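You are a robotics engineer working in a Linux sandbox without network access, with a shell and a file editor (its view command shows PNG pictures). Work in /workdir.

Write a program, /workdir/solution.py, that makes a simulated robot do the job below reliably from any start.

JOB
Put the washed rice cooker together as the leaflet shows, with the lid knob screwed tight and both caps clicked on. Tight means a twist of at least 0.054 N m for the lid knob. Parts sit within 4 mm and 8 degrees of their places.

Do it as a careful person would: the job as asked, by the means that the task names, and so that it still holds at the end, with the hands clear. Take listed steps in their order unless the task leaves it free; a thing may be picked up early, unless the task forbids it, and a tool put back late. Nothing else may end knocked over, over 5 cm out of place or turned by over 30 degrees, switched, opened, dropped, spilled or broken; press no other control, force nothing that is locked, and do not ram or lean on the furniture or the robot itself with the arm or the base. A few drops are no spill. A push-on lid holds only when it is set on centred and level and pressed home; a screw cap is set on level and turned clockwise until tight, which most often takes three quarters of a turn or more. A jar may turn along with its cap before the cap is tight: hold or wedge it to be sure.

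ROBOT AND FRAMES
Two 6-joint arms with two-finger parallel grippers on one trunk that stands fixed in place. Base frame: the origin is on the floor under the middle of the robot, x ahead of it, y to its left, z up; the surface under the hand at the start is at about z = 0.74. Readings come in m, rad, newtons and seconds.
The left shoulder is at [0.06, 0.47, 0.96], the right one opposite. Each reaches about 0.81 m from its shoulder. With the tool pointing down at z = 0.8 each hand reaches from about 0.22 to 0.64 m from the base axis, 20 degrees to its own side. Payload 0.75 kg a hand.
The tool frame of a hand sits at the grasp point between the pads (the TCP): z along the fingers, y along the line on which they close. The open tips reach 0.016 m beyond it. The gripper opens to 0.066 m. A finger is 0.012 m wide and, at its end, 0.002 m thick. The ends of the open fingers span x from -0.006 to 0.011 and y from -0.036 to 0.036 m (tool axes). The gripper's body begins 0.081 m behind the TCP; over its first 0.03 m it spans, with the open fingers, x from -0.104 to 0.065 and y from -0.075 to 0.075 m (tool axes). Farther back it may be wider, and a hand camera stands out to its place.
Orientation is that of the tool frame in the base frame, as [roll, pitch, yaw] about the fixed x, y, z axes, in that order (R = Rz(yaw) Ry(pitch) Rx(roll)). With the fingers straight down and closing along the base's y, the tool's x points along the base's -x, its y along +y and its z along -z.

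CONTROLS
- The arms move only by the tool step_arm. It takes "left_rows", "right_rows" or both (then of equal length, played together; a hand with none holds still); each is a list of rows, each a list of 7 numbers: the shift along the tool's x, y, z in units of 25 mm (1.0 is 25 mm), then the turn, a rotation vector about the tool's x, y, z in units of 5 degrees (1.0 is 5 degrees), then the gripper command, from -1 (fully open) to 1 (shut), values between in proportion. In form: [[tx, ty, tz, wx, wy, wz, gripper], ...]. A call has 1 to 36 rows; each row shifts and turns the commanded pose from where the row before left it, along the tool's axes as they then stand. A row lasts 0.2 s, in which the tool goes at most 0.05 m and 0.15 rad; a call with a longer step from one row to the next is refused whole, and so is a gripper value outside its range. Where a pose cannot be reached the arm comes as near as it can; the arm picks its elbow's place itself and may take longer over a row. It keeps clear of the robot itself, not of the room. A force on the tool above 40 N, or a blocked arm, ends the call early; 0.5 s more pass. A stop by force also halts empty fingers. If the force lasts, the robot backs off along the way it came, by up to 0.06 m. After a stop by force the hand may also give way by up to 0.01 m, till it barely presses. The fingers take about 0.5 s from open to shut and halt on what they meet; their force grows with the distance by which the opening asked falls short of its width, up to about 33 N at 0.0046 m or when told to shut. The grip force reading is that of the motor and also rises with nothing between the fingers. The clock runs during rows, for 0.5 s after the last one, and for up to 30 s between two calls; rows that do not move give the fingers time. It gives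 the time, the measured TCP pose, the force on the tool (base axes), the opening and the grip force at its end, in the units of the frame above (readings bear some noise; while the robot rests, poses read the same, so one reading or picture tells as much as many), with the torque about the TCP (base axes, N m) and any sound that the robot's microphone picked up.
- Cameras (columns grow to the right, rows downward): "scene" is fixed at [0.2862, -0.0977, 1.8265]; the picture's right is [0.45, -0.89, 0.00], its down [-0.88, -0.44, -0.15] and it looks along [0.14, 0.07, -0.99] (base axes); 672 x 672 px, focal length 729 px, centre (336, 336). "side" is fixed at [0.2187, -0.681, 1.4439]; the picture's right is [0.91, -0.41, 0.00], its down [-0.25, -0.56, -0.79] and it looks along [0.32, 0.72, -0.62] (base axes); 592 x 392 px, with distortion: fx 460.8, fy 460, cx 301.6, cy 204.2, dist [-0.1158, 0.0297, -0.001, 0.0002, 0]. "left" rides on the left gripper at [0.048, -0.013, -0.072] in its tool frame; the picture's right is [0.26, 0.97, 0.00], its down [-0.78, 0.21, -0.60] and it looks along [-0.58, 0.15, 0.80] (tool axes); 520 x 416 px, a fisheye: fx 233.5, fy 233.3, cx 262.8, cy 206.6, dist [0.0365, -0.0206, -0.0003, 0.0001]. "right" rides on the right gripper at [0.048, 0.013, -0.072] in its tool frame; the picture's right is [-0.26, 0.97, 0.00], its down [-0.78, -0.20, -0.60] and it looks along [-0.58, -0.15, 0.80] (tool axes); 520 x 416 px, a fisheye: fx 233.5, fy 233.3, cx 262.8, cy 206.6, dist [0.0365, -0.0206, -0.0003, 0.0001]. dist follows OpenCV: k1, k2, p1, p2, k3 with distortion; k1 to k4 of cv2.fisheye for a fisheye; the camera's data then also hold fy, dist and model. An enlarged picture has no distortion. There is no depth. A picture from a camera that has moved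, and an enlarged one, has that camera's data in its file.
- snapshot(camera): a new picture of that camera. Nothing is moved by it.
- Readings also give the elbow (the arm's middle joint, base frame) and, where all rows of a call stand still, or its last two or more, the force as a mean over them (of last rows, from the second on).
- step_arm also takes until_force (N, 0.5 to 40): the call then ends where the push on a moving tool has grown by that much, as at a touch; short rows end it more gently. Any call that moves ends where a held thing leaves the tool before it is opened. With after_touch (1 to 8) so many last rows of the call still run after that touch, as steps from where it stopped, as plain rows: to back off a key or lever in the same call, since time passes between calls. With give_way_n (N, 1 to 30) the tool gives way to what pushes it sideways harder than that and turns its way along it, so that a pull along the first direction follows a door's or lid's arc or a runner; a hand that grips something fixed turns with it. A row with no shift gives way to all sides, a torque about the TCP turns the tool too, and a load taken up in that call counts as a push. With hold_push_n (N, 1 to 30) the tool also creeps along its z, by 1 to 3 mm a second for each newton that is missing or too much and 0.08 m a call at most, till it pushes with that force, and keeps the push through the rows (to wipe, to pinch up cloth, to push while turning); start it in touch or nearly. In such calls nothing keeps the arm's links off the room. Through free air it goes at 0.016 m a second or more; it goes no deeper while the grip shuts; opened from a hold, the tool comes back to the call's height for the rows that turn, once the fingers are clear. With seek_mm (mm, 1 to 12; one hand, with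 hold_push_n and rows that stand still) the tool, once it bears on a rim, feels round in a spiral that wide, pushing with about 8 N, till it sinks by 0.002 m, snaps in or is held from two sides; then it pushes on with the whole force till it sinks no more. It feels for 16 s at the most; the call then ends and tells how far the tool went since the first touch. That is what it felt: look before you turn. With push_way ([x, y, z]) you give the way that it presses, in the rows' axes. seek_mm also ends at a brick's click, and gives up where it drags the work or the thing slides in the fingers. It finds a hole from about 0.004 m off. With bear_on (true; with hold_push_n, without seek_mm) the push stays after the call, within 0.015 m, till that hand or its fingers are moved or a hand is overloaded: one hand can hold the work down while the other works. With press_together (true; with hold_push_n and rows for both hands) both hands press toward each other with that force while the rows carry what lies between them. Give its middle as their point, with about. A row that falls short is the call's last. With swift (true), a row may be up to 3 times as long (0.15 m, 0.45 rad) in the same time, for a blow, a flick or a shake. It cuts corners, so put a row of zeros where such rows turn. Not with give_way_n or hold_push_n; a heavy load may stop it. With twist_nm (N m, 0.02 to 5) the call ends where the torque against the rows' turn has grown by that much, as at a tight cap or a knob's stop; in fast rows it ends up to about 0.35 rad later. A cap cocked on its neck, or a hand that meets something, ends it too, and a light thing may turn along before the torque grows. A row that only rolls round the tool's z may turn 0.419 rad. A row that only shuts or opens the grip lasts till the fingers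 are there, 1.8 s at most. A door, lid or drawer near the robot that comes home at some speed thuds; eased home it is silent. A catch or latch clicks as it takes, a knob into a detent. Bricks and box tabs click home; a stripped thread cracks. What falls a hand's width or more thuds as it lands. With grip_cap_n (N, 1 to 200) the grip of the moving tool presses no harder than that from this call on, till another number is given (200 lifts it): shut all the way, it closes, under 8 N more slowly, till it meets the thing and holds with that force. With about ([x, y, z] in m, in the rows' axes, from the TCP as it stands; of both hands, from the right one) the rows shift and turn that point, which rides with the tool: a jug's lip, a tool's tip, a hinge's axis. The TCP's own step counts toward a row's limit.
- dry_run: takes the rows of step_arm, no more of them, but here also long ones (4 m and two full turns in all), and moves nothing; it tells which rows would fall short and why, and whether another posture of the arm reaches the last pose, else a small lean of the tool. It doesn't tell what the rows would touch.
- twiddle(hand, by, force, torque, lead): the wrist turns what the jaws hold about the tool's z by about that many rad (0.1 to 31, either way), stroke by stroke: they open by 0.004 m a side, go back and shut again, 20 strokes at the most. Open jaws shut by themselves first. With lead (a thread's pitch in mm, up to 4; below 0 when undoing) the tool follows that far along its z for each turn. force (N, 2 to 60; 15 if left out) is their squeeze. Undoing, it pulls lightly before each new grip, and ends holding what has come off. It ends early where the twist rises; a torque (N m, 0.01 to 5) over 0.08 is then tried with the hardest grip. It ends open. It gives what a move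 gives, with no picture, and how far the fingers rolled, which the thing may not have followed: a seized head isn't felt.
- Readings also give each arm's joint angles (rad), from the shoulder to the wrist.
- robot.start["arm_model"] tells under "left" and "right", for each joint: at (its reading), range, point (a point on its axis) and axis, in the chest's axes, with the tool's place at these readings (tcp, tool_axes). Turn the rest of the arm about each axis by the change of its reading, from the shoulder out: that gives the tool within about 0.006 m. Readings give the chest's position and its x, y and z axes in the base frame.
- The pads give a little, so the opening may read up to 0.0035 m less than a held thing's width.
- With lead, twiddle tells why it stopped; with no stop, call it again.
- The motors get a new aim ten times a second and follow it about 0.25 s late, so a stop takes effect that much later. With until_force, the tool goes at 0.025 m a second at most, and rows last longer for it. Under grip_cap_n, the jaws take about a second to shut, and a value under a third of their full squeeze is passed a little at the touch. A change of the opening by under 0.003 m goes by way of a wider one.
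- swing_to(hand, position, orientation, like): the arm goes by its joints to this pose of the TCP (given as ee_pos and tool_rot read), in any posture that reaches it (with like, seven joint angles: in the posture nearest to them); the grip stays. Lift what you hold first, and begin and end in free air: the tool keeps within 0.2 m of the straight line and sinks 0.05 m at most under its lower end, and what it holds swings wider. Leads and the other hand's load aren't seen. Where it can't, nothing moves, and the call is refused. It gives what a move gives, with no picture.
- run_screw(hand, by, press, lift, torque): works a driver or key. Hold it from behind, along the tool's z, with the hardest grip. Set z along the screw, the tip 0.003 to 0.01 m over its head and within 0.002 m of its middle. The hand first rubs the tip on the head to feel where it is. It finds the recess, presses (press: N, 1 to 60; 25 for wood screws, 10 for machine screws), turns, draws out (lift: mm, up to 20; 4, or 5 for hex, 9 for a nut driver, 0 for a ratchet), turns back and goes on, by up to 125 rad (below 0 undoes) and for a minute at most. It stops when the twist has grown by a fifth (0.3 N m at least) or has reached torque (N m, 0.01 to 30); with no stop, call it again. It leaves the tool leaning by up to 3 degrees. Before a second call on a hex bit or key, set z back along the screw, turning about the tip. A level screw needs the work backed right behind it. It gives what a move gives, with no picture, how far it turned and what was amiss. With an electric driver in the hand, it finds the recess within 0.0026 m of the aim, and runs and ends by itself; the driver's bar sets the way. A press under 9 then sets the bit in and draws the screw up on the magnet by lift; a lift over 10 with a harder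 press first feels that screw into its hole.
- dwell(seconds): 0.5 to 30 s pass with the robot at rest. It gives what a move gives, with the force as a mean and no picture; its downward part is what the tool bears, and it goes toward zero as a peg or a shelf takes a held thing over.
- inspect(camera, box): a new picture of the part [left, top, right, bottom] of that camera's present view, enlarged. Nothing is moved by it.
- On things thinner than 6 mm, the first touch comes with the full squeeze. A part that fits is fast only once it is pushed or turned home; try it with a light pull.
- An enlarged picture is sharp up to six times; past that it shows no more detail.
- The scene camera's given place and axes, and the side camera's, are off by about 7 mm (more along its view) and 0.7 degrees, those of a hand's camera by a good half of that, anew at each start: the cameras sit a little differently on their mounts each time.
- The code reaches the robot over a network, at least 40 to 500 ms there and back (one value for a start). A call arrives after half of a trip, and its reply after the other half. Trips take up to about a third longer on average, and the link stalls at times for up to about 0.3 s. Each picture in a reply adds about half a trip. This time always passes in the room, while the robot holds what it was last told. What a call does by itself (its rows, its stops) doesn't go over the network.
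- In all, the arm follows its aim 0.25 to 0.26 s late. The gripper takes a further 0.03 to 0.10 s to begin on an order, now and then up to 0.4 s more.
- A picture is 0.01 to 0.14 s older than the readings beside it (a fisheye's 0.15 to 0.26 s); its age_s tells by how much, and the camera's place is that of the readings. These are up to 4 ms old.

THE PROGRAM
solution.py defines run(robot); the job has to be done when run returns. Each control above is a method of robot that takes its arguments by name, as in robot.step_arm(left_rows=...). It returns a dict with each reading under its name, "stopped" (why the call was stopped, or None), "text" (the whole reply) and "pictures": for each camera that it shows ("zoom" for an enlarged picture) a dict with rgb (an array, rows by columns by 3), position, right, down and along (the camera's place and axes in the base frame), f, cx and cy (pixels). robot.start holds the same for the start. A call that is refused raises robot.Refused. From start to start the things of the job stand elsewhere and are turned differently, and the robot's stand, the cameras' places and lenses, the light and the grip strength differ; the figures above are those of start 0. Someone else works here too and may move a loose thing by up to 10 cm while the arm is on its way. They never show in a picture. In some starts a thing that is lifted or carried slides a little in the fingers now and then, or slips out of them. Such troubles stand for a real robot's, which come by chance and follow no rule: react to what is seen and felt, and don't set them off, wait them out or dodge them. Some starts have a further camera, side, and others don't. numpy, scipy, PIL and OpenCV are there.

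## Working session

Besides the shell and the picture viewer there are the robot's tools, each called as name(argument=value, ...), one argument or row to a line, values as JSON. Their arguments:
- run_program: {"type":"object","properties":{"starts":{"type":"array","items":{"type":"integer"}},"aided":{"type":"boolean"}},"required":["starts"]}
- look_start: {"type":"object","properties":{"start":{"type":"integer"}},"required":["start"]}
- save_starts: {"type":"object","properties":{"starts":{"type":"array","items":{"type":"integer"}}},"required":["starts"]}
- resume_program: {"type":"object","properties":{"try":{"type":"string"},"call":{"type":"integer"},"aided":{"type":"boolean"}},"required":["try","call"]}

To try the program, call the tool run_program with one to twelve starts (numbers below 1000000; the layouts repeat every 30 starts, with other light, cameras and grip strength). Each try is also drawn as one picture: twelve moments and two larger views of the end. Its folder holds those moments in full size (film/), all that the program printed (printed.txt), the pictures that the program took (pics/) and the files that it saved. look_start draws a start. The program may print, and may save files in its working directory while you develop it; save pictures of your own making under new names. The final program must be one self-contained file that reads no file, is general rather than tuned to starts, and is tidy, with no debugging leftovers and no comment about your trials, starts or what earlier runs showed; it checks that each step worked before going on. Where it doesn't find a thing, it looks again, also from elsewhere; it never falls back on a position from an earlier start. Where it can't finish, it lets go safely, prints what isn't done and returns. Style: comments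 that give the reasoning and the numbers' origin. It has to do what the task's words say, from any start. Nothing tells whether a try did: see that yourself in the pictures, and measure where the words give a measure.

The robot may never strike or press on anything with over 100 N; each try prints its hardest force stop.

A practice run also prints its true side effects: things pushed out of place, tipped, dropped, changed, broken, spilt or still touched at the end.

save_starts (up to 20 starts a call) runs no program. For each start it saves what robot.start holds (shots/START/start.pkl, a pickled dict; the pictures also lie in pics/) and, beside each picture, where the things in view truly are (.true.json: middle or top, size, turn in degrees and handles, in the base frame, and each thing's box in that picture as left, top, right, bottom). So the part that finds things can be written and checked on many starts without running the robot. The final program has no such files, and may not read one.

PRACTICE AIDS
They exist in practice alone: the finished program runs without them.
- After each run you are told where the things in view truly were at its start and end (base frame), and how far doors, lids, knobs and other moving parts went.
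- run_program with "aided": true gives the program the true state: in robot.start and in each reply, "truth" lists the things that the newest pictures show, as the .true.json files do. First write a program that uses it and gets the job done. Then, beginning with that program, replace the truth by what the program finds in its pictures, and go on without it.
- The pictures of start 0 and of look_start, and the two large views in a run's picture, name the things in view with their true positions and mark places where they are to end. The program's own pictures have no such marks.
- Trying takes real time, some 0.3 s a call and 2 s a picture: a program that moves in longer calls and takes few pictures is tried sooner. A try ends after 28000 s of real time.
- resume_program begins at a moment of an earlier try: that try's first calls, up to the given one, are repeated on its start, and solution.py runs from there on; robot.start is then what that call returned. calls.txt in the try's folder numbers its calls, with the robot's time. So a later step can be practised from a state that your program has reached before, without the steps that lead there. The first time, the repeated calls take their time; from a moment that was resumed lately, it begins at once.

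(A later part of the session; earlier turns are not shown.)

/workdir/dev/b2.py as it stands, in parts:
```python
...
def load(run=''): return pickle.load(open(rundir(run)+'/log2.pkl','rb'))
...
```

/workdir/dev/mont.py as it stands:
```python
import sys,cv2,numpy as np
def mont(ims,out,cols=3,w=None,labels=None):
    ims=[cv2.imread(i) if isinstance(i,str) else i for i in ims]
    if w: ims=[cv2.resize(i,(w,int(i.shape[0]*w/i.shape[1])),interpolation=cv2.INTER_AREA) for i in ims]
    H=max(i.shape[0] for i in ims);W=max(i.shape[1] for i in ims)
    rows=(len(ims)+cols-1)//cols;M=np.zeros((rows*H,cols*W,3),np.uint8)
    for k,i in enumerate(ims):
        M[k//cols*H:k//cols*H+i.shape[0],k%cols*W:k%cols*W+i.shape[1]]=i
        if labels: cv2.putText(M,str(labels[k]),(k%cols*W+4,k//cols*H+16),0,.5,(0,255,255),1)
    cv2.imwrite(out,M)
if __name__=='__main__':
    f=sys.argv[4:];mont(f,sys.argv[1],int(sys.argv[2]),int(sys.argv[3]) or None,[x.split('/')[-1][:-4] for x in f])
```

run_program(
  starts=[98,101,222,225,233,92,103],
  aided=true,
)

```text
start 98: the program ran to its end; ended at 1401 s after 841 calls; force stops 0; side effects: none; picture: runs/042_start98/film.png
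truly, at the start (base frame, m): inner pot middle [0.636, 0.229, 0.789], turned -90.0 degrees; steam basket middle [0.469, 0.229, 0.768], turned -90.0 degrees; cooker lid middle [0.671, -0.208, 0.769], turned -159.0 degrees; drip cup middle [0.416, -0.067, 0.769], turned -52.0 degrees; paddle holder middle [0.493, -0.196, 0.771], turned -172.0 degrees; rice paddle middle [0.456, -0.272, 0.824], turned -90.0 degrees; lid knob middle [0.367, 0.076, 0.751], turned 141.0 degrees; vent cap middle [0.458, 0.031, 0.757], turned 0.0 degrees; switch cap middle [0.545, -0.136, 0.757], turned -95.0 degrees; tamari flask middle [0.416, -0.405, 0.756], turned -87.0 degrees; mirin flask middle [0.491, -0.405, 0.756], turned -94.0 degrees; walnut board middle [0.551, 0.004, 0.761], turned -90.0 degrees; rice cooker middle [0.601, 0.015, 0.802], turned -90.0 degrees; starch packet middle [0.571, -0.403, 0.758], turned -85.0 degrees; sesame tin middle [0.656, -0.36, 0.759], turned -82.0 degrees
truly, at the end (base frame, m): inner pot middle [0.619, 0.002, 0.834], turned -154.0 degrees; steam basket middle [0.617, 0.003, 0.867], turned 162.0 degrees; cooker lid middle [0.616, 0.003, 0.889], turned -90.0 degrees; drip cup middle [0.617, 0.104, 0.819], turned -90.0 degrees; paddle holder middle [0.616, -0.093, 0.821], turned -91.0 degrees; rice paddle middle [0.615, -0.101, 0.876], turned 89.0 degrees; lid knob middle [0.616, 0.003, 0.908], turned 81.0 degrees; vent cap middle [0.654, 0.003, 0.901], turned -105.0 degrees; switch cap middle [0.519, 0.004, 0.803], turned -91.0 degrees; tamari flask middle [0.416, -0.405, 0.756], turned -87.0 degrees; mirin flask middle [0.491, -0.405, 0.756], turned -94.0 degrees; brown carton left bottom flap middle [0.436, -0.575, 0.748], turned to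 0.0 degrees (shut 90.0, open 0.0); dinner tray middle [0.494, 0.484, 0.749], turned -90.0 degrees; brown carton front bottom flap middle [0.432, -0.605, 0.742], turned to 0.0 degrees (shut 90.0, open 0.0); brown carton left wall middle [0.516, -0.575, 0.748], turned to 2.0 degrees (shut 90.0, open 0.0); starch packet middle [0.571, -0.403, 0.758], turned -85.0 degrees
truly, parts that move: brown carton left bottom flap turns from 90 (shut) to 0 (open) degrees: 0 at the start, 0 to 0 on the way, 0 at the end; brown carton front bottom flap turns from 90 (shut) to 0 (open) degrees: 0 at the start, 0 to 0 on the way, 0 at the end; brown carton left wall turns from 90 (shut) to 0 (open) degrees: 2 at the start, 2 to 2 on the way, 2 at the end; brown carton left top flap turns from 90 (shut) to 0 (open) degrees: 0 at the start, 0 to 0 on the way, 0 at the end
switch cap: something is in the way.
The rice cooker is put together.

start 101: the program ran to its end; ended at 1156 s after 705 calls; force stops 0; side effects: none; picture: runs/042_start101/film.png
truly, at the start (base frame, m): inner pot middle [0.586, 0.279, 0.789], turned -90.0 degrees; steam basket middle [0.419, 0.279, 0.768], turned -90.0 degrees; cooker lid middle [0.539, -0.171, 0.769], turned 26.0 degrees; drip cup middle [0.419, -0.032, 0.769], turned -7.0 degrees; paddle holder middle [0.369, -0.281, 0.764], turned 93.0 degrees; rice paddle middle [0.406, -0.222, 0.824], turned -90.0 degrees; lid knob middle [0.361, -0.181, 0.761], turned 59.0 degrees; vent cap middle [0.306, -0.108, 0.747], turned 150.0 degrees; switch cap middle [0.319, 0.058, 0.747], turned 126.0 degrees; tamari flask middle [0.366, -0.355, 0.756], turned -87.0 degrees; walnut board middle [0.501, 0.054, 0.761], turned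 -90.0 degrees; rice cooker middle [0.551, 0.065, 0.802], turned -90.0 degrees; mirin flask middle [0.441, -0.355, 0.756], turned -94.0 degrees; starch packet middle [0.521, -0.353, 0.758], turned -85.0 degrees; sesame tin middle [0.606, -0.31, 0.759], turned -82.0 degrees; ginger tin middle [0.611, -0.39, 0.76], turned -102.0 degrees
truly, at the end (base frame, m): inner pot middle [0.567, 0.055, 0.834], turned 174.0 degrees; steam basket middle [0.568, 0.053, 0.867], turned -73.0 degrees; cooker lid middle [0.566, 0.054, 0.889], turned -89.0 degrees; drip cup middle [0.567, 0.154, 0.819], turned -91.0 degrees; paddle holder middle [0.564, -0.044, 0.821], turned -93.0 degrees; rice paddle middle [0.563, -0.05, 0.876], turned 87.0 degrees; lid knob middle [0.566, 0.054, 0.908], turned 136.0 degrees; vent cap middle [0.604, 0.054, 0.9], turned 76.0 degrees; switch cap middle [0.469, 0.054, 0.801], turned -92.0 degrees; tamari flask middle [0.366, -0.358, 0.756], turned -87.0 degrees; brown carton left bottom flap middle [0.386, -0.525, 0.748], turned to 0.0 degrees (shut 90.0, open 0.0); brown carton front bottom flap middle [0.382, -0.555, 0.742], turned to 0.0 degrees (shut 90.0, open 0.0); mirin flask middle [0.441, -0.355, 0.756], turned -94.0 degrees; dinner tray middle [0.444, 0.534, 0.749], turned -90.0 degrees; brown carton left wall middle [0.466, -0.525, 0.748], turned to 2.0 degrees (shut 90.0, open 0.0); brown carton middle [0.466, -0.555, 0.742], turned -90.0 degrees
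truly, parts that move: brown carton left bottom flap turns from 90 (shut) to 0 (open) degrees: 0 at the start, 0 to 0 on the way, 0 at the end; brown carton front bottom flap turns from 90 (shut) to 0 (open) degrees: 0 at the start, 0 to 0 on the way, 0 at the end; brown carton left wall turns from 90 (shut) to 0 (open) degrees: 2 at the start, 2 to 2 on the way, 2 at the end
drip cup: the drip cup is not where it should be.
paddle holder: the paddle holder has turned too far in the fingers.
The rice cooker is put together.

start 222: the program ran to its end; ended at 845 s after 446 calls; force stops 0; side effects: none; picture: runs/042_start222/film.png
truly, at the start (base frame, m): inner pot middle [0.536, 0.229, 0.789], turned -90.0 degrees; steam basket middle [0.369, 0.229, 0.768], turned -90.0 degrees; cooker lid middle [0.513, -0.223, 0.769], turned -171.0 degrees; drip cup middle [0.288, 0.076, 0.769], turned -74.0 degrees; paddle holder middle [0.318, -0.178, 0.771], turned -102.0 degrees; rice paddle middle [0.356, -0.272, 0.824], turned -90.0 degrees; lid knob middle [0.273, 0.02, 0.756], turned -42.0 degrees; vent cap middle [0.308, -0.103, 0.757], turned 102.0 degrees; switch cap middle [0.342, 0.134, 0.757], turned -166.0 degrees; rice cooker middle [0.501, 0.015, 0.802], turned -90.0 degrees; walnut board middle [0.451, 0.004, 0.761], turned -90.0 degrees; white cruet middle [0.666, 0.219, 0.778], turned -50.0 degrees; tamari flask middle [0.316, -0.405, 0.756], turned -87.0 degrees; dinner tray middle [0.394, 0.484, 0.749], turned -90.0 degrees; green teacup middle [0.674, 0.139, 0.773], turned -90.0 degrees; mirin flask middle [0.391, -0.405, 0.756], turned -94.0 degrees
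truly, at the end (base frame, m): inner pot middle [0.516, 0.004, 0.834], turned -30.0 degrees; steam basket middle [0.516, 0.004, 0.867], turned -165.0 degrees; cooker lid middle [0.503, -0.192, 0.768], turned 82.0 degrees; drip cup middle [0.516, 0.105, 0.819], turned -90.0 degrees; paddle holder middle [0.318, -0.178, 0.771], turned -102.0 degrees; rice paddle middle [0.356, -0.272, 0.824], turned -90.0 degrees; lid knob middle [0.273, 0.02, 0.756], turned -42.0 degrees; vent cap middle [0.308, -0.103, 0.757], turned 102.0 degrees; switch cap middle [0.419, 0.004, 0.801], turned -91.0 degrees; rice cooker middle [0.501, 0.015, 0.802], turned -90.0 degrees; walnut board middle [0.451, 0.004, 0.761], turned -90.0 degrees; tamari flask middle [0.316, -0.405, 0.756], turned -87.0 degrees; mirin flask middle [0.391, -0.405, 0.756], turned -94.0 degrees; brown carton left bottom flap middle [0.336, -0.575, 0.748], turned to 0.0 degrees (shut 90.0, open 0.0); starch packet middle [0.471, -0.403, 0.758], turned -85.0 degrees; brown carton front bottom flap middle [0.332, -0.605, 0.742], turned to 0.0 degrees (shut 90.0, open 0.0)
truly, parts that move: brown carton left bottom flap turns from 90 (shut) to 0 (open) degrees: 0 at the start, 0 to 0 on the way, 0 at the end; brown carton front bottom flap turns from 90 (shut) to 0 (open) degrees: 0 at the start, 0 to 0 on the way, 0 at the end; brown carton left wall turns from 90 (shut) to 0 (open) degrees: 2 at the start, 2 to 2 on the way, 2 at the end; brown carton left top flap turns from 90 (shut) to 0 (open) degrees: 0 at the start, 0 to 0 on the way, 0 at the end
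lid: stopped in row 15 (right hand): the held thing left the tool; the commanded pose is now the measured one.
lid: the cooker is not to be seen.
lid: the cooker is not to be seen.
lid: the cooker is not to be seen.

start 225: the program ran to its end; ended at 25 s after 14 calls; force stops 0; side effects: none; picture: runs/042_start225/film.png
truly, at the start (base frame, m): inner pot middle [0.586, 0.279, 0.789], turned -90.0 degrees; steam basket middle [0.419, 0.279, 0.768], turned -90.0 degrees; cooker lid middle [0.64, -0.151, 0.769], turned -84.0 degrees; drip cup middle [0.386, -0.06, 0.769], turned 88.0 degrees; paddle holder middle [0.318, -0.188, 0.761], turned -7.0 degrees; rice paddle middle [0.406, -0.222, 0.824], turned -90.0 degrees; lid knob middle [0.313, 0.106, 0.751], turned 162.0 degrees; vent cap middle [0.439, -0.153, 0.757], turned 2.0 degrees; switch cap middle [0.403, 0.156, 0.757], turned -155.0 degrees; rice cooker middle [0.551, 0.065, 0.802], turned -90.0 degrees; walnut board middle [0.501, 0.054, 0.761], turned -90.0 degrees; tamari flask middle [0.366, -0.355, 0.756], turned -87.0 degrees; mirin flask middle [0.441, -0.355, 0.756], turned -94.0 degrees
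truly, at the end (base frame, m): inner pot middle [0.586, 0.279, 0.789], turned -90.0 degrees; steam basket middle [0.419, 0.279, 0.768], turned -90.0 degrees; cooker lid middle [0.64, -0.151, 0.769], turned -84.0 degrees; drip cup middle [0.386, -0.06, 0.769], turned 88.0 degrees; paddle holder middle [0.318, -0.188, 0.761], turned -7.0 degrees; rice paddle middle [0.406, -0.222, 0.824], turned -90.0 degrees; lid knob middle [0.313, 0.106, 0.751], turned 162.0 degrees; vent cap middle [0.439, -0.153, 0.757], turned 2.0 degrees; switch cap middle [0.403, 0.156, 0.757], turned -155.0 degrees; tamari flask middle [0.366, -0.355, 0.756], turned -87.0 degrees; brown carton left bottom flap middle [0.386, -0.525, 0.748], turned to 0.0 degrees (shut 90.0, open 0.0); brown carton front bottom flap middle [0.382, -0.555, 0.742], turned to 0.0 degrees (shut 90.0, open 0.0); mirin flask middle [0.441, -0.355, 0.756], turned -94.0 degrees; dinner tray middle [0.444, 0.534, 0.749], turned -90.0 degrees; brown carton left wall middle [0.466, -0.525, 0.748], turned to 2.0 degrees (shut 90.0, open 0.0); brown carton middle [0.466, -0.555, 0.742], turned -90.0 degrees
truly, parts that move: brown carton left bottom flap turns from 90 (shut) to 0 (open) degrees: 0 at the start, 0 to 0 on the way, 0 at the end; brown carton front bottom flap turns from 90 (shut) to 0 (open) degrees: 0 at the start, 0 to 0 on the way, 0 at the end; brown carton left wall turns from 90 (shut) to 0 (open) degrees: 2 at the start, 2 to 2 on the way, 2 at the end
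Stopped: the cooker is not to be seen.
Not done: switch cap, drip cup, inner pot, steam basket, lid, lid knob, vent cap, paddle holder, paddle.

start 233: the program ran to its end; ended at 1170 s after 676 calls; force stops 0; side effects: none; picture: runs/042_start233/film.png
truly, at the start (base frame, m): inner pot middle [0.536, 0.279, 0.789], turned -90.0 degrees; steam basket middle [0.369, 0.279, 0.768], turned -90.0 degrees; cooker lid middle [0.604, -0.162, 0.769], turned 65.0 degrees; drip cup middle [0.376, 0.161, 0.769], turned -2.0 degrees; paddle holder middle [0.351, 0.029, 0.771], turned 164.0 degrees; rice paddle middle [0.356, -0.222, 0.824], turned -90.0 degrees; lid knob middle [0.294, -0.169, 0.761], turned -173.0 degrees; vent cap middle [0.338, 0.094, 0.757], turned 16.0 degrees; switch cap middle [0.442, -0.192, 0.757], turned 60.0 degrees; tamari flask middle [0.316, -0.355, 0.756], turned -87.0 degrees; mirin flask middle [0.391, -0.355, 0.756], turned -94.0 degrees; rice cooker middle [0.501, 0.065, 0.802], turned -90.0 degrees; walnut board middle [0.451, 0.054, 0.761], turned -90.0 degrees; starch packet middle [0.471, -0.353, 0.758], turned -85.0 degrees; sesame tin middle [0.556, -0.31, 0.759], turned -82.0 degrees; ginger tin middle [0.561, -0.39, 0.76], turned -102.0 degrees
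truly, at the end (base frame, m): inner pot middle [0.518, 0.053, 0.834], turned -122.0 degrees; steam basket middle [0.516, 0.054, 0.867], turned -166.0 degrees; cooker lid middle [0.517, 0.055, 0.889], turned -87.0 degrees; drip cup middle [0.518, 0.155, 0.819], turned -90.0 degrees; paddle holder middle [0.515, -0.043, 0.821], turned -90.0 degrees; rice paddle middle [0.516, -0.05, 0.876], turned 90.0 degrees; lid knob middle [0.517, 0.055, 0.908], turned -139.0 degrees; vent cap middle [0.555, 0.057, 0.9], turned 155.0 degrees; switch cap middle [0.419, 0.054, 0.801], turned -89.0 degrees; tamari flask middle [0.316, -0.355, 0.756], turned -87.0 degrees; brown carton left bottom flap middle [0.336, -0.525, 0.748], turned to 0.0 degrees (shut 90.0, open 0.0); dinner tray middle [0.394, 0.534, 0.749], turned -90.0 degrees; mirin flask middle [0.391, -0.355, 0.756], turned -94.0 degrees; brown carton front bottom flap middle [0.332, -0.555, 0.742], turned to 0.0 degrees (shut 90.0, open 0.0); brown carton left wall middle [0.416, -0.525, 0.748], turned to 2.0 degrees (shut 90.0, open 0.0); brown carton middle [0.416, -0.555, 0.742], turned -90.0 degrees
truly, parts that move: brown carton left bottom flap turns from 90 (shut) to 0 (open) degrees: 0 at the start, 0 to 0 on the way, 0 at the end; brown carton front bottom flap turns from 90 (shut) to 0 (open) degrees: 0 at the start, 0 to 0 on the way, 0 at the end; brown carton left wall turns from 90 (shut) to 0 (open) degrees: 2 at the start, 2 to 2 on the way, 2 at the end
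The rice cooker is put together.

start 92: the program ran to its end; ended at 1538 s after 855 calls; force stops 0; side effects: none; picture: runs/042_start92/film.png
truly, at the start (base frame, m): inner pot middle [0.586, 0.279, 0.789], turned -90.0 degrees; steam basket middle [0.419, 0.279, 0.768], turned -90.0 degrees; cooker lid middle [0.542, -0.163, 0.769], turned -35.0 degrees; drip cup middle [0.413, -0.013, 0.769], turned -124.0 degrees; paddle holder middle [0.392, -0.063, 0.771], turned -93.0 degrees; rice paddle middle [0.406, -0.222, 0.824], turned -90.0 degrees; lid knob middle [0.324, -0.158, 0.757], turned 102.0 degrees; vent cap middle [0.414, -0.189, 0.757], turned -32.0 degrees; switch cap middle [0.356, 0.08, 0.757], turned 114.0 degrees; walnut board middle [0.501, 0.054, 0.761], turned -90.0 degrees; rice cooker middle [0.551, 0.065, 0.802], turned -90.0 degrees; tamari flask middle [0.366, -0.355, 0.756], turned -87.0 degrees; mirin flask middle [0.441, -0.355, 0.756], turned -94.0 degrees
truly, at the end (base frame, m): inner pot middle [0.568, 0.053, 0.834], turned -170.0 degrees; steam basket middle [0.567, 0.054, 0.867], turned -69.0 degrees; cooker lid middle [0.567, 0.053, 0.889], turned -89.0 degrees; drip cup middle [0.567, 0.155, 0.819], turned 90.0 degrees; paddle holder middle [0.566, -0.043, 0.821], turned -91.0 degrees; rice paddle middle [0.566, -0.051, 0.876], turned 89.0 degrees; lid knob middle [0.567, 0.053, 0.908], turned 166.0 degrees; vent cap middle [0.605, 0.054, 0.9], turned 151.0 degrees; switch cap middle [0.469, 0.054, 0.801], turned 90.0 degrees; tamari flask middle [0.366, -0.355, 0.756], turned -87.0 degrees; brown carton left bottom flap middle [0.386, -0.525, 0.748], turned to 0.0 degrees (shut 90.0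, open 0.0); brown carton front bottom flap middle [0.382, -0.555, 0.742], turned to 0.0 degrees (shut 90.0, open 0.0); dinner tray middle [0.444, 0.534, 0.749], turned -90.0 degrees; mirin flask middle [0.441, -0.355, 0.756], turned -94.0 degrees; brown carton left wall middle [0.466, -0.525, 0.748], turned to 2.0 degrees (shut 90.0, open 0.0); brown carton middle [0.466, -0.555, 0.742], turned -90.0 degrees
truly, parts that move: brown carton left bottom flap turns from 90 (shut) to 0 (open) degrees: 0 at the start, 0 to 0 on the way, 0 at the end; brown carton front bottom flap turns from 90 (shut) to 0 (open) degrees: 0 at the start, 0 to 0 on the way, 0 at the end; brown carton left wall turns from 90 (shut) to 0 (open) degrees: 2 at the start, 2 to 2 on the way, 2 at the end
drip cup: the drip cup is not where it should be.
The rice cooker is put together.

start 103: the program ran to its end; ended at 1360 s after 776 calls; force stops 0; side effects: none; picture: runs/042_start103/film.png
truly, at the start (base frame, m): inner pot middle [0.571, 0.265, 0.789], turned -2.0 degrees; steam basket middle [0.419, 0.279, 0.768], turned -90.0 degrees; cooker lid middle [0.669, -0.147, 0.769], turned -77.0 degrees; drip cup middle [0.314, 0.215, 0.759], turned 10.0 degrees; paddle holder middle [0.352, -0.069, 0.771], turned 82.0 degrees; rice paddle middle [0.406, -0.222, 0.824], turned -90.0 degrees; lid knob middle [0.314, -0.14, 0.751], turned -6.0 degrees; vent cap middle [0.319, 0.019, 0.747], turned 54.0 degrees; switch cap middle [0.399, -0.188, 0.757], turned -30.0 degrees; rice cooker middle [0.551, 0.065, 0.802], turned -90.0 degrees; walnut board middle [0.501, 0.054, 0.761], turned -90.0 degrees; tamari flask middle [0.366, -0.355, 0.756], turned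 -87.0 degrees; mirin flask middle [0.441, -0.355, 0.756], turned -94.0 degrees; starch packet middle [0.521, -0.353, 0.758], turned -85.0 degrees; sesame tin middle [0.606, -0.31, 0.759], turned -82.0 degrees
truly, at the end (base frame, m): inner pot middle [0.569, 0.053, 0.834], turned -78.0 degrees; steam basket middle [0.569, 0.053, 0.867], turned -94.0 degrees; cooker lid middle [0.568, 0.054, 0.889], turned -93.0 degrees; drip cup middle [0.567, 0.154, 0.819], turned 90.0 degrees; paddle holder middle [0.567, -0.043, 0.821], turned -90.0 degrees; rice paddle middle [0.566, -0.052, 0.876], turned -90.0 degrees; lid knob middle [0.568, 0.054, 0.908], turned -8.0 degrees; vent cap middle [0.606, 0.052, 0.9], turned -68.0 degrees; switch cap middle [0.47, 0.054, 0.801], turned 91.0 degrees; tamari flask middle [0.366, -0.355, 0.756], turned -87.0 degrees; brown carton left bottom flap middle [0.386, -0.525, 0.748], turned to 0.0 degrees (shut 90.0, open 0.0); brown carton front bottom flap middle [0.382, -0.555, 0.742], turned to 0.0 degrees (shut 90.0, open 0.0); mirin flask middle [0.441, -0.355, 0.756], turned -94.0 degrees; dinner tray middle [0.444, 0.534, 0.749], turned -90.0 degrees; brown carton left wall middle [0.466, -0.525, 0.748], turned to 2.0 degrees (shut 90.0, open 0.0); brown carton middle [0.466, -0.555, 0.742], turned -90.0 degrees
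truly, parts that move: brown carton left bottom flap turns from 90 (shut) to 0 (open) degrees: 0 at the start, 0 to 0 on the way, 0 at the end; brown carton front bottom flap turns from 90 (shut) to 0 (open) degrees: 0 at the start, 0 to 0 on the way, 0 at the end; brown carton left wall turns from 90 (shut) to 0 (open) degrees: 2 at the start, 2 to 2 on the way, 2 at the end
paddle holder: the paddle holder is not where it should be.
paddle: the paddle is not where it should be.
The rice cooker is put together.
```

```bash
cd /workdir; cat runs/042_start225/notes.txt; echo; grep -v "sink\|push\|peck" runs/042_start222/notes.txt | cut -c1-200 | tail -62; cat dev/pick.py; sed -n 20,60p dev/b2.py
```

```text
[4 16s] find cooker 0.26 [  554.3    62.6   741.     -1.7     3.8 -1254. ]
[5 20s] find cooker 0.26 [  554.3    62.7   740.9    -1.7     4.3 -1244.4]
[6 23s] find cooker 0.13 [ 565.8  368.8  747.     0.4   -4.1 1885.1]
[8 28s] find cooker 0.25 [ 554.3   62.7  741.    -0.2    4.1 -834.8]
[9 31s] find cooker 0.25 [  554.2    62.2   741.2    -1.8     3.9 -1066.7]
[10 34s] find cooker 0.16 [595.  360.  748.3  17.9   2.1 -25.6]
[12 39s] find cooker 0.25 [  554.3    62.7   740.9    -1.3     4.  -1227. ]
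[13 42s] find cooker 0.25 [ 554.2   62.3  741.2   -1.     4.  -823.5]
[14 45s] find cooker 0.13 [ 444.6 -416.5  737.8   -7.9    1.9  -12.3]
[14 45s] end

[407 830s] cooker 0.26 [ 0.5 -0.1  0.   0.  -0.  -3.2]
[409 835s] search lid [ -10.  -188.    22.8] 0.0
[410 837s] search lid [-186.   -58.    22.8] 0.0
[411 839s] search lid [  1.5  -0.4 139.3] 0.0
[412 841s] search lid [-176.   272.    22.8] 0.0
[413 842s] search lid [-178.   -10.    22.8] 0.0
[414 844s] search lid [-206.   132.    22.8] 0.0
[415 845s] search lid [-196.   180.    22.8] 0.0
[416 847s] search lid [-152.    94.    22.8] 0.0
[419 855s] search lid [ -16.  -194.    22.8] 0.0
[420 857s] search lid [ 126.  -346.    22.8] 0.0
[421 858s] search lid [  14.  -232.    22.8] 0.0
[422 860s] search lid [  60.  -346.    22.8] 0.0
[423 862s] search lid [  32.  -186.    22.8] 0.0
[424 863s] search lid [ 170.  -374.    22.8] 0.0
[425 865s] search lid [-110.  -330.    22.8] 0.0
[429 877s] search lid [14.  30.  22.8] 0.08
[430 879s] search lid [82.  -8.  22.8] 0.01
[431 880s] search lid [  1.5  -0.4 139.3] 0.22
[432 882s] search lid [  8.  -34.   22.8] 0.18
[433 884s] search lid [ 62.  -52.   22.8] 0.16
[434 886s] search lid [-26.    0.   22.8] 0.04
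[435 887s] search lid [206.  -56.   22.8] 0.17
[436 889s] search lid [62.  36.  22.8] 0.1
[439 898s] search lid [ 116.  -330.    22.8] 0.0
[440 900s] search lid [ -18.  -210.    22.8] 0.0
[441 901s] search lid [  1.5  -0.4 139.3] 0.22
[442 903s] search lid [ -58.  -318.    22.8] 0.0
[443 905s] search lid [-214.  -336.    22.8] 0.0
[444 907s] search lid [ 152.  -362.    22.8] 0.0
[445 909s] search lid [   8.  -324.    22.8] 0.0
[446 913s] search lid [  74.  -354.    22.8] 0.0
[446 914s] Traceback (most recent call last):
  File "solution.py", line 2252, in run
    try: experiment(robot)
         ~~~~~~~~~~^^^^^^^
  File "solution.py", line 2284, in experiment
    def experiment(robot): _run(robot)
                           ~~~~^^^^^^^
  File "solution.py", line 2189, in run
    left = job.work()
  File "solution.py", line 2147, in work
    done[part.name] = done[part.base] and self.fit(part, self.check)
                                          ~~~~~~~~^^^^^^^^^^^^^^^^^^
  File "solution.py", line 2126, in fit
    look(part)
    ~~~~^^^^^^
  File "solution.py", line 1601, in find
    fit, view = self.search_all(part, known)
                ~~~~~~~~~~~~~~~^^^^^^^^^^^^^
  File "solution.py", line 1587, in search_all
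    for eye in self.eyes():
               ~~~~~~~~~^^
  File "solution.py", line 1554, in eyes
    yield self.look_from(np.array([x, y, 0]), -unit(np.array([x, y, 0]))).close_view
          ~~~~~~~~~~~~~~^^^^^^^^^^^^^^^^^^^^^^^^^^^^^^^^^^^^^^^^^^^^^^^^^
  File "solution.py", line 1541, in look_from
    best = max(best, (worth.max(), arm, joints[worth.argmax()]), key=lambda b: b[0])
                                        ~~~~~~^^^^^^^^^^^^^^^^
IndexError: index 11669 is out of bounds for axis 0 with size 972

[446 914s] end
exec(open('/workdir/dev/b2.py').read())
# pick.py RUN n,n,n width cols [gain]
V=views(sys.argv[1]);L=[(int(n),V[int(n)]) for n in sys.argv[2].split(',')]
mont([draw(v,gain=float(sys.argv[5]) if len(sys.argv)>5 else 1.2) for n,v in L],'/workdir/v/a.png',int(sys.argv[4]),int(sys.argv[3]),[f"{n} {v.e['cam']} {v.e['tag']}" for n,v in L])
    for k,P in enumerate(getattr(v,'e',{}).get('marks',[]) if not items else []):
        for p in P: cv2.circle(im,tuple(int(x) for x in ((p+.5)*up-.5)*16),16,[(0,255,255),(255,0,255),(0,255,0)][k%3],-1,cv2.LINE_AA,4)
    return im
def plane(v,T,o,a,b,ra,rb,k=4,gain=2.,grid=10):
    A,B=np.meshgrid(np.arange(ra[0]*k,ra[1]*k)/k,np.arange(rb[1]*k,rb[0]*k,-1)/k)
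    P=carry(T,(np.array(o)+A[...,None]*a+B[...,None]*b)*MM)
    im=np.clip(sample(v.rgb,v.pixels(P))[:,:,::-1]*float(gain),0,255).astype(np.uint8).copy()
    for x in range(ra[0],ra[1],grid): im[::6,(x-ra[0])*k]=(0,255,255);cv2.putText(im,str(x),((x-ra[0])*k,10),0,.33,(0,0,255))
    for x in range(rb[1],rb[0],-grid): im[(rb[1]-x)*k,::6]=(0,255,255);cv2.putText(im,str(x),(0,(rb[1]-x)*k+4),0,.33,(0,0,255))
    return im
class Fake:
    def __init__(s,start): s.start=start
def cell(run='',name='cal.pkl',start=None):
    d=rundir(run);c=Cell(Fake(pickle.load(open((start or d)+'/start.pkl','rb'))))
    for o,x in zip([c]+c.arms,pickle.load(open(d+'/'+name,'rb'))): o.__dict__.update(x)
    return c
def job(run,name):
    d=pickle.load(open(rundir(run)+'/'+name+'.pkl','rb'));c=Job(Fake(d['start']))
    for o,x in zip([c]+c.arms,d['objs']): o.__dict__.update(x)
    c.scene_lens.pose=c.scene_fix@c.scene_given
    c.things['stand']=Thing('stand',stand_shape());c.things['trunk']=Thing('trunk', Shape().block(cuboid(-200, 195, -700, 700, 500, 820), spacing=0))
    for k,p in d['things'].items():
        if k in c.things: c.things[k].pose=p
    for p in c.parts: p.lies_flat=d.get('flat',{}).get(p.name,True)
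    return c
```

View /workdir/runs/042_start225/film.png

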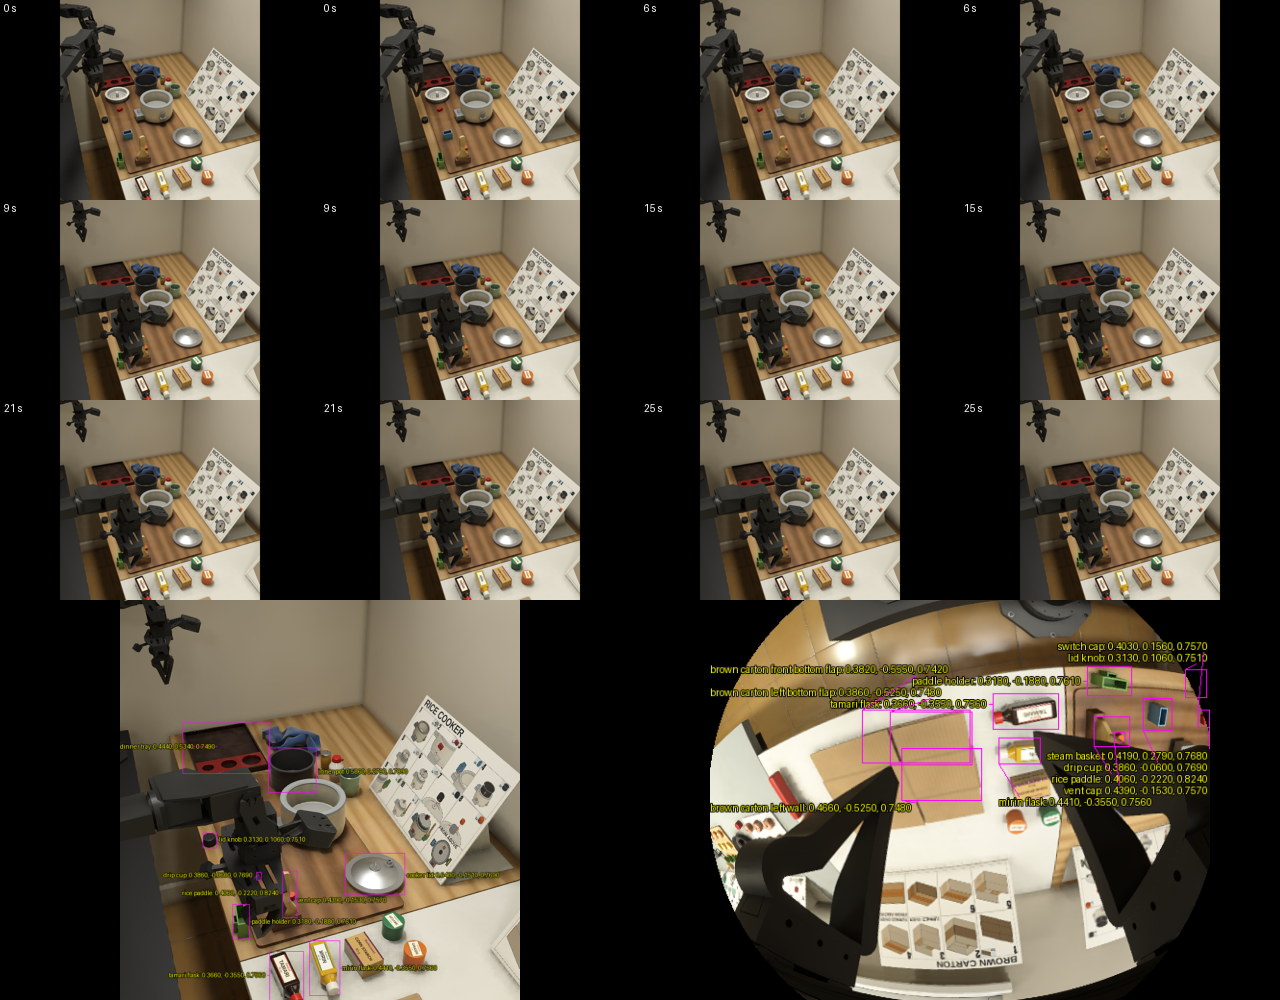

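```bash
cd /workdir; python3 - <<'EOF'
import pickle,glob,numpy as np
np.set_printoptions(precision=2,suppress=True)
L=[]
for d in sorted(glob.glob('shots/*'),key=lambda s:int(s.split('/')[1])):
    s=pickle.load(open(d+'/start.pkl','rb'));p=s['pictures']['scene']
    e=np.array(p['position']);a=np.array(p['along'])
    L.append((np.degrees(np.arcsin(-a[2])),d.split('/')[1],e,p['f'],p['rgb'].shape[:2],'side' in s['pictures']))
for l in sorted(L,key=lambda l:l[0])[:14]: print(l)
E=np.array([l[2] for l in L if l[0]>50]);print(len(L),E.min(0),E.max(0),np.mean([l[5] for l in L]))
EOF
grep -v "sink\|push\|peck" runs/042_start222/notes.txt | cut -c1-200 | grep -n "cooker\|search\|TROUBLE\|=====" | head -70
```

```text
(np.float64(31.96492420473139), '222', array([ 0.29, -0.78,  1.37]), 588.7, (672, 672), True)
(np.float64(35.11363952020421), '225', array([ 0.2 , -0.97,  1.6 ]), 923.2, (672, 672), True)
(np.float64(42.252569286764995), '233', array([ 0.63, -0.92,  1.71]), 865.2, (672, 672), True)
(np.float64(60.284794958043705), '218', array([ 0.19, -0.45,  1.88]), 739.0, (672, 672), True)
(np.float64(62.873246882726036), '219', array([ 0.1 , -0.33,  1.89]), 832.1, (672, 672), True)
(np.float64(64.43549069154555), '5', array([0.04, 0.14, 1.79]), 767.7, (672, 672), True)
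(np.float64(65.85315200349761), '34', array([-0.04,  0.24,  2.05]), 923.2, (672, 672), True)
(np.float64(66.47700970936998), '228', array([0.05, 0.18, 1.76]), 733.5, (672, 672), True)
(np.float64(66.56329280093759), '215', array([0.09, 0.21, 1.79]), 700.1, (672, 672), True)
(np.float64(67.3984767476349), '232', array([0.05, 0.01, 1.78]), 653.9, (672, 672), True)
(np.float64(67.51804338264101), '216', array([0.06, 0.15, 1.76]), 779.1, (672, 672), True)
(np.float64(67.60811550263205), '20', array([0.14, 0.16, 1.78]), 598.4, (672, 672), True)
(np.float64(67.89564016839866), '15', array([0.64, 0.29, 1.78]), 647.2, (672, 672), True)
(np.float64(68.43481498475732), '19', array([0.22, 0.19, 1.8 ]), 688.6, (672, 672), True)
80 [-0.1  -0.45  1.73] [0.69 0.34 2.17] 1.0
1:[4 12s] find cooker 0.36 [511.5   0.5 749.2 -13.3   8.    2.4]
26:[46 89s] search inner pot [ 32.  262.   46.8] 0.16
27:[47 90s] search inner pot [-204.   154.    46.8] 0.0
28:[48 91s] search inner pot [-182.   -10.    46.8] 0.0
29:[49 92s] search inner pot [-194.   202.    46.8] 0.0
30:[50 94s] search inner pot [-144.   130.    46.8] 0.0
31:[51 95s] search inner pot [-210.   106.    46.8] 0.0
32:[52 96s] search inner pot [-180.   248.    46.8] 0.0
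33:[55 101s] search inner pot [ -44.  -198.    46.8] 0.0
34:[56 102s] search inner pot [ -30.  -272.    46.8] 0.0
35:[57 103s] search inner pot [   2.  -236.    46.8] 0.0
36:[58 104s] search inner pot [ -68.  -240.    46.8] 0.0
37:[59 105s] search inner pot [ 228.  -254.    46.8] 0.0
38:[60 106s] search inner pot [   4.  -188.    46.8] 0.0
39:[61 107s] search inner pot [-352.  -196.    46.8] 0.0
40:[65 114s] search inner pot [ 46.  256.   46.8] 0.04
41:[66 115s] search inner pot [ 44.  304.   46.8] 0.0
42:[67 116s] search inner pot [ 88.  284.   46.8] 0.0
43:[68 117s] search inner pot [ 88.  232.   46.8] 0.0
44:[69 118s] search inner pot [  2.  276.   46.8] 0.0
45:[70 119s] search inner pot [ 12.  222.   46.8] 0.5
46:[73 124s] search paddle [-162.  -304.    88.2] 0.3
47:[74 125s] search paddle [-150.  -248.    88.2] 0.14
48:[75 127s] search paddle [-170.  -352.    88.2] 0.13
49:[76 130s] search paddle [-146.  -200.    88.2] 0.12
50:[77 131s] search paddle [-132.  -154.    88.2] 0.12
51:[78 133s] search paddle [  22.  -286.    88.2] 0.07
52:[79 135s] search paddle [  32.  -238.    88.2] 0.05
53:[81 137s] search lid [-214.   148.    22.8] 0.0
54:[82 138s] search lid [  -8.  -244.    22.8] 0.4
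55:[84 141s] search steam basket [112.  204.   21.6] 0.0
56:[85 144s] search steam basket [114.  260.   21.6] 0.0
57:[86 146s] search steam basket [-246.   158.    21.6] 0.0
58:[87 147s] search steam basket [-184.   -46.    21.6] 0.0
59:[88 148s] search steam basket [-250.   110.    21.6] 0.0
60:[89 149s] search steam basket [-186.   -94.    21.6] 0.0
61:[90 150s] search steam basket [-258.  -368.    21.6] 0.0
62:[93 155s] search steam basket [ 118.  -330.    21.6] 0.0
63:[94 156s] search steam basket [ -46.  -330.    21.6] 0.0
64:[95 157s] search steam basket [-244.  -330.    21.6] 0.0
65:[96 158s] search steam basket [22.  -6.  21.6] 0.0
66:[97 159s] search steam basket [  30.  -330.    21.6] 0.0
67:[98 161s] search steam basket [  74.  -350.    21.6] 0.0
68:[99 162s] search steam basket [ -60.  -284.    21.6] 0.0
69:[103 168s] search steam basket [-144.   230.    21.6] 0.51
70:[106 174s] search paddle holder [174.  176.   25.2] 0.1
71:[107 178s] search paddle holder [-200.  -196.    25.2] 0.0
72:[108 182s] search paddle holder [  34.  -362.    25.2] 0.1
73:[109 186s] search paddle holder [-194.  -150.    25.2] 0.0
74:[110 191s] search paddle holder [188.  220.   25.2] 0.0
75:[111 195s] search paddle holder [  20.  -406.    25.2] 0.0
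76:[112 199s] search paddle holder [170.  130.   25.2] 0.02
77:[115 206s] search paddle holder [-198.  -188.    25.2] 0.63
79:[118 214s] search drip cup [-226.    14.    22.8] 0.05
80:[119 217s] search drip cup [122.  348.   22.8] 0.0
81:[120 219s] search drip cup [122.  402.   22.8] 0.0
82:[121 223s] search drip cup [120.  308.   22.8] 0.0
83:[122 226s] search drip cup [ 46.  432.   22.8] 0.0
84:[123 231s] search drip cup [-230.   -24.    22.8] 0.0
85:[124 234s] search drip cup [-222.    52.    22.8] 0.03
86:[127 244s] search drip cup [-232.    72.    22.8] 0.6
88:[130 251s] search lid knob [-166.    20.    13.2] 0.0
89:[131 253s] search lid knob [-92.  154.   13.2] 0.0
90:[132 255s] search lid knob [-140.   -48.    13.2] 0.0
91:[133 257s] search lid knob [-170.    -8.    13.2] 0.0
92:[134 259s] search lid knob [-220.    12.    13.2] 0.04
93:[135 261s] search lid knob [-240.  -126.    13.2] 0.03
94:[136 263s] search lid knob [-164.    48.    13.2] 0.06
95:[139 270s] search lid knob [ -42.  -336.    13.2] 0.0
96:[140 272s] search lid knob [-186.  -330.    13.2] 0.01
```

View /workdir/runs/042_start222/film.png

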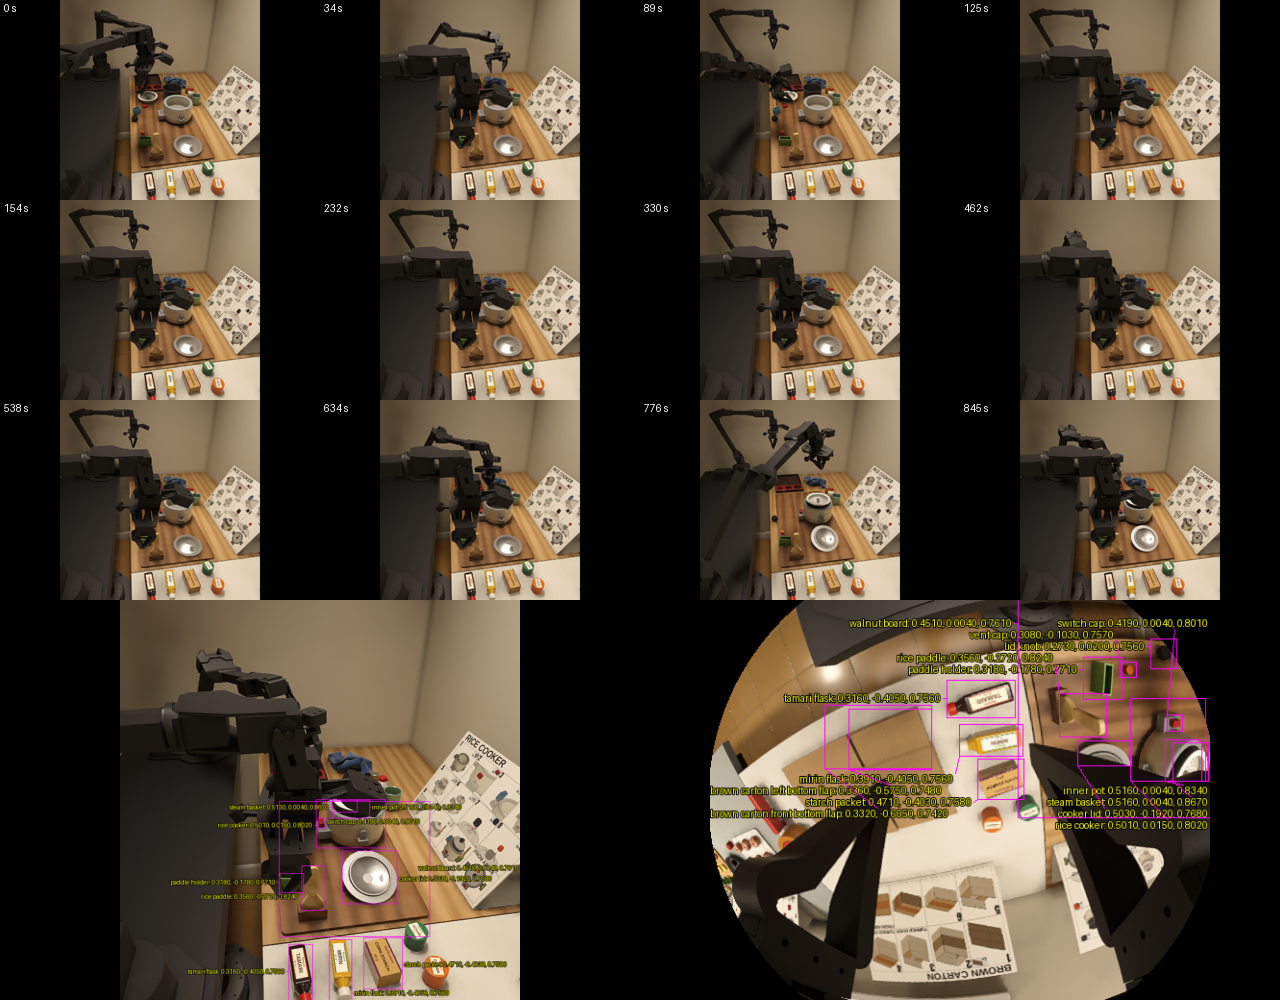

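```bash
cd /workdir; grep -A22 "===== lid " runs/042_start222/notes.txt | cut -c1-220; grep -n "left the tool" runs/0[34]*/notes.txt | cut -c1-200; cat dev/calls.py
```

```text
[386 766s] ===== lid Rw5:29@-35>30@48
[389 772s] look lid 0.48 601 [ -0.7  -0.8  -0.5  -4.5   1.7 -14.8]
[393 779s] pick miss [-0.3 -0.3 -1.7  0.3  0.3 -3. ]
[394 782s] shut pad [  -3.3 -227.5   36.2] w 4.8 gf 33 F [-1.6 -2.2  2.9] M [29.  5. 12.]
[395 788s] lifted pad [  -6.2 -227.2   62.5] w 4.8 gf 33 F [ 1.1 -0.3 -6.5] M [15. -9. 15.]
[396 795s]    >> stopped in row 15 (right hand): the held thing left the tool; the commanded pose is now the measured one stopped in row 15 (right hand): the held thing left the tool; the commanded pose is now the measur
[396 795s] TROUBLE stopped in row 15 (right hand): the held thing left the tool; the commanded pose is now the measured one
[400 805s] cooker 0.31 [ 0.3 -0.1  0.   0.  -0.  -0.2]
[401 809s] cooker 0.18 [    0.3     0.1     0.      0.      0.  -1266.2]
[401 809s] TROUBLE the cooker is not to be seen
[402 813s] cooker 0.31 [ 0.3 -0.1  0.   0.   0.  -0.2]
[403 816s] cooker 0.18 [   0.4   -0.1    0.     0.     0.  -221.4]
[403 816s] TROUBLE the cooker is not to be seen
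[404 820s] cooker 0.31 [ 0.4 -0.1  0.   0.  -0.  -0.3]
[405 823s] cooker 0.18 [    0.1     0.2     0.      0.      0.  -1260.3]
[405 823s] TROUBLE the cooker is not to be seen
[406 827s] cooker 0.31 [ 0.4 -0.1  0.   0.   0.  -0.3]
[407 830s] cooker 0.26 [ 0.5 -0.1  0.   0.  -0.  -3.2]
[409 835s] search lid [ -10.  -188.    22.8] 0.0
[410 837s] search lid [-186.   -58.    22.8] 0.0
[411 839s] search lid [  1.5  -0.4 139.3] 0.0
[412 841s] search lid [-176.   272.    22.8] 0.0
[413 842s] search lid [-178.   -10.    22.8] 0.0
runs/037_start62/notes.txt:282:[592 1259s]    >> stopped in row 3 (left hand): the held thing left the tool; the commanded pose is now the measured one stopped in row 3 (left hand): the held thing lef
runs/037_start62/notes.txt:283:[592 1259s] TROUBLE stopped in row 3 (left hand): the held thing left the tool; the commanded pose is now the measured one
runs/037_start62/notes.txt:366:[766 1667s]    >> stopped in row 21 (left hand): the held thing left the tool; the commanded pose is now the measured one stopped in row 21 (left hand): the held thing l
runs/037_start62/notes.txt:367:[766 1667s] TROUBLE stopped in row 21 (left hand): the held thing left the tool; the commanded pose is now the measured one
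runs/037_start62/notes.txt:393:[825 1867s]    >> stopped in row 22 (left hand): the held thing left the tool; the commanded pose is now the measured one stopped in row 22 (left hand): the held thing l
runs/037_start62/notes.txt:394:[825 1867s] TROUBLE stopped in row 22 (left hand): the held thing left the tool; the commanded pose is now the measured one
runs/042_start222/notes.txt:289:[396 795s]    >> stopped in row 15 (right hand): the held thing left the tool; the commanded pose is now the measured one stopped in row 15 (right hand): the held thing
runs/042_start222/notes.txt:290:[396 795s] TROUBLE stopped in row 15 (right hand): the held thing left the tool; the commanded pose is now the measured one
exec(open('/workdir/dev/b2.py').read())
# calls.py RUN a b [thing,thing]
np.set_printoptions(precision=2)
for e in load(sys.argv[1]):
    if e['kind']=='step_arm' and int(sys.argv[2])<=e['n']<=int(sys.argv[3]):
        r=e['reply'];T={t['name']:t for t in r.get('truth') or []}
        h='left' if 'left_rows' in e['args'] else 'right'
        print(e['n'],e['tag'],h[0],len(e['args'][h+'_rows']),(np.array(r[h+'_ee_pos'])*1e3).round(1),'q',(np.array(r[h+'_joint angles'])[[0,1,3,4,5,6]]*1e3).astype(int),'F',r[h+'_contact_force'],*[f"{k[:6]} {(np.array(T[k]['centre'])*1e3).astype(int)} y{T[k]['yaw']:.0f} t{T[k]['tilt']}" for k in (sys.argv[4].split(',') if len(sys.argv)>4 else []) if k in T],'snap'*('snap' in r['text']))
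```

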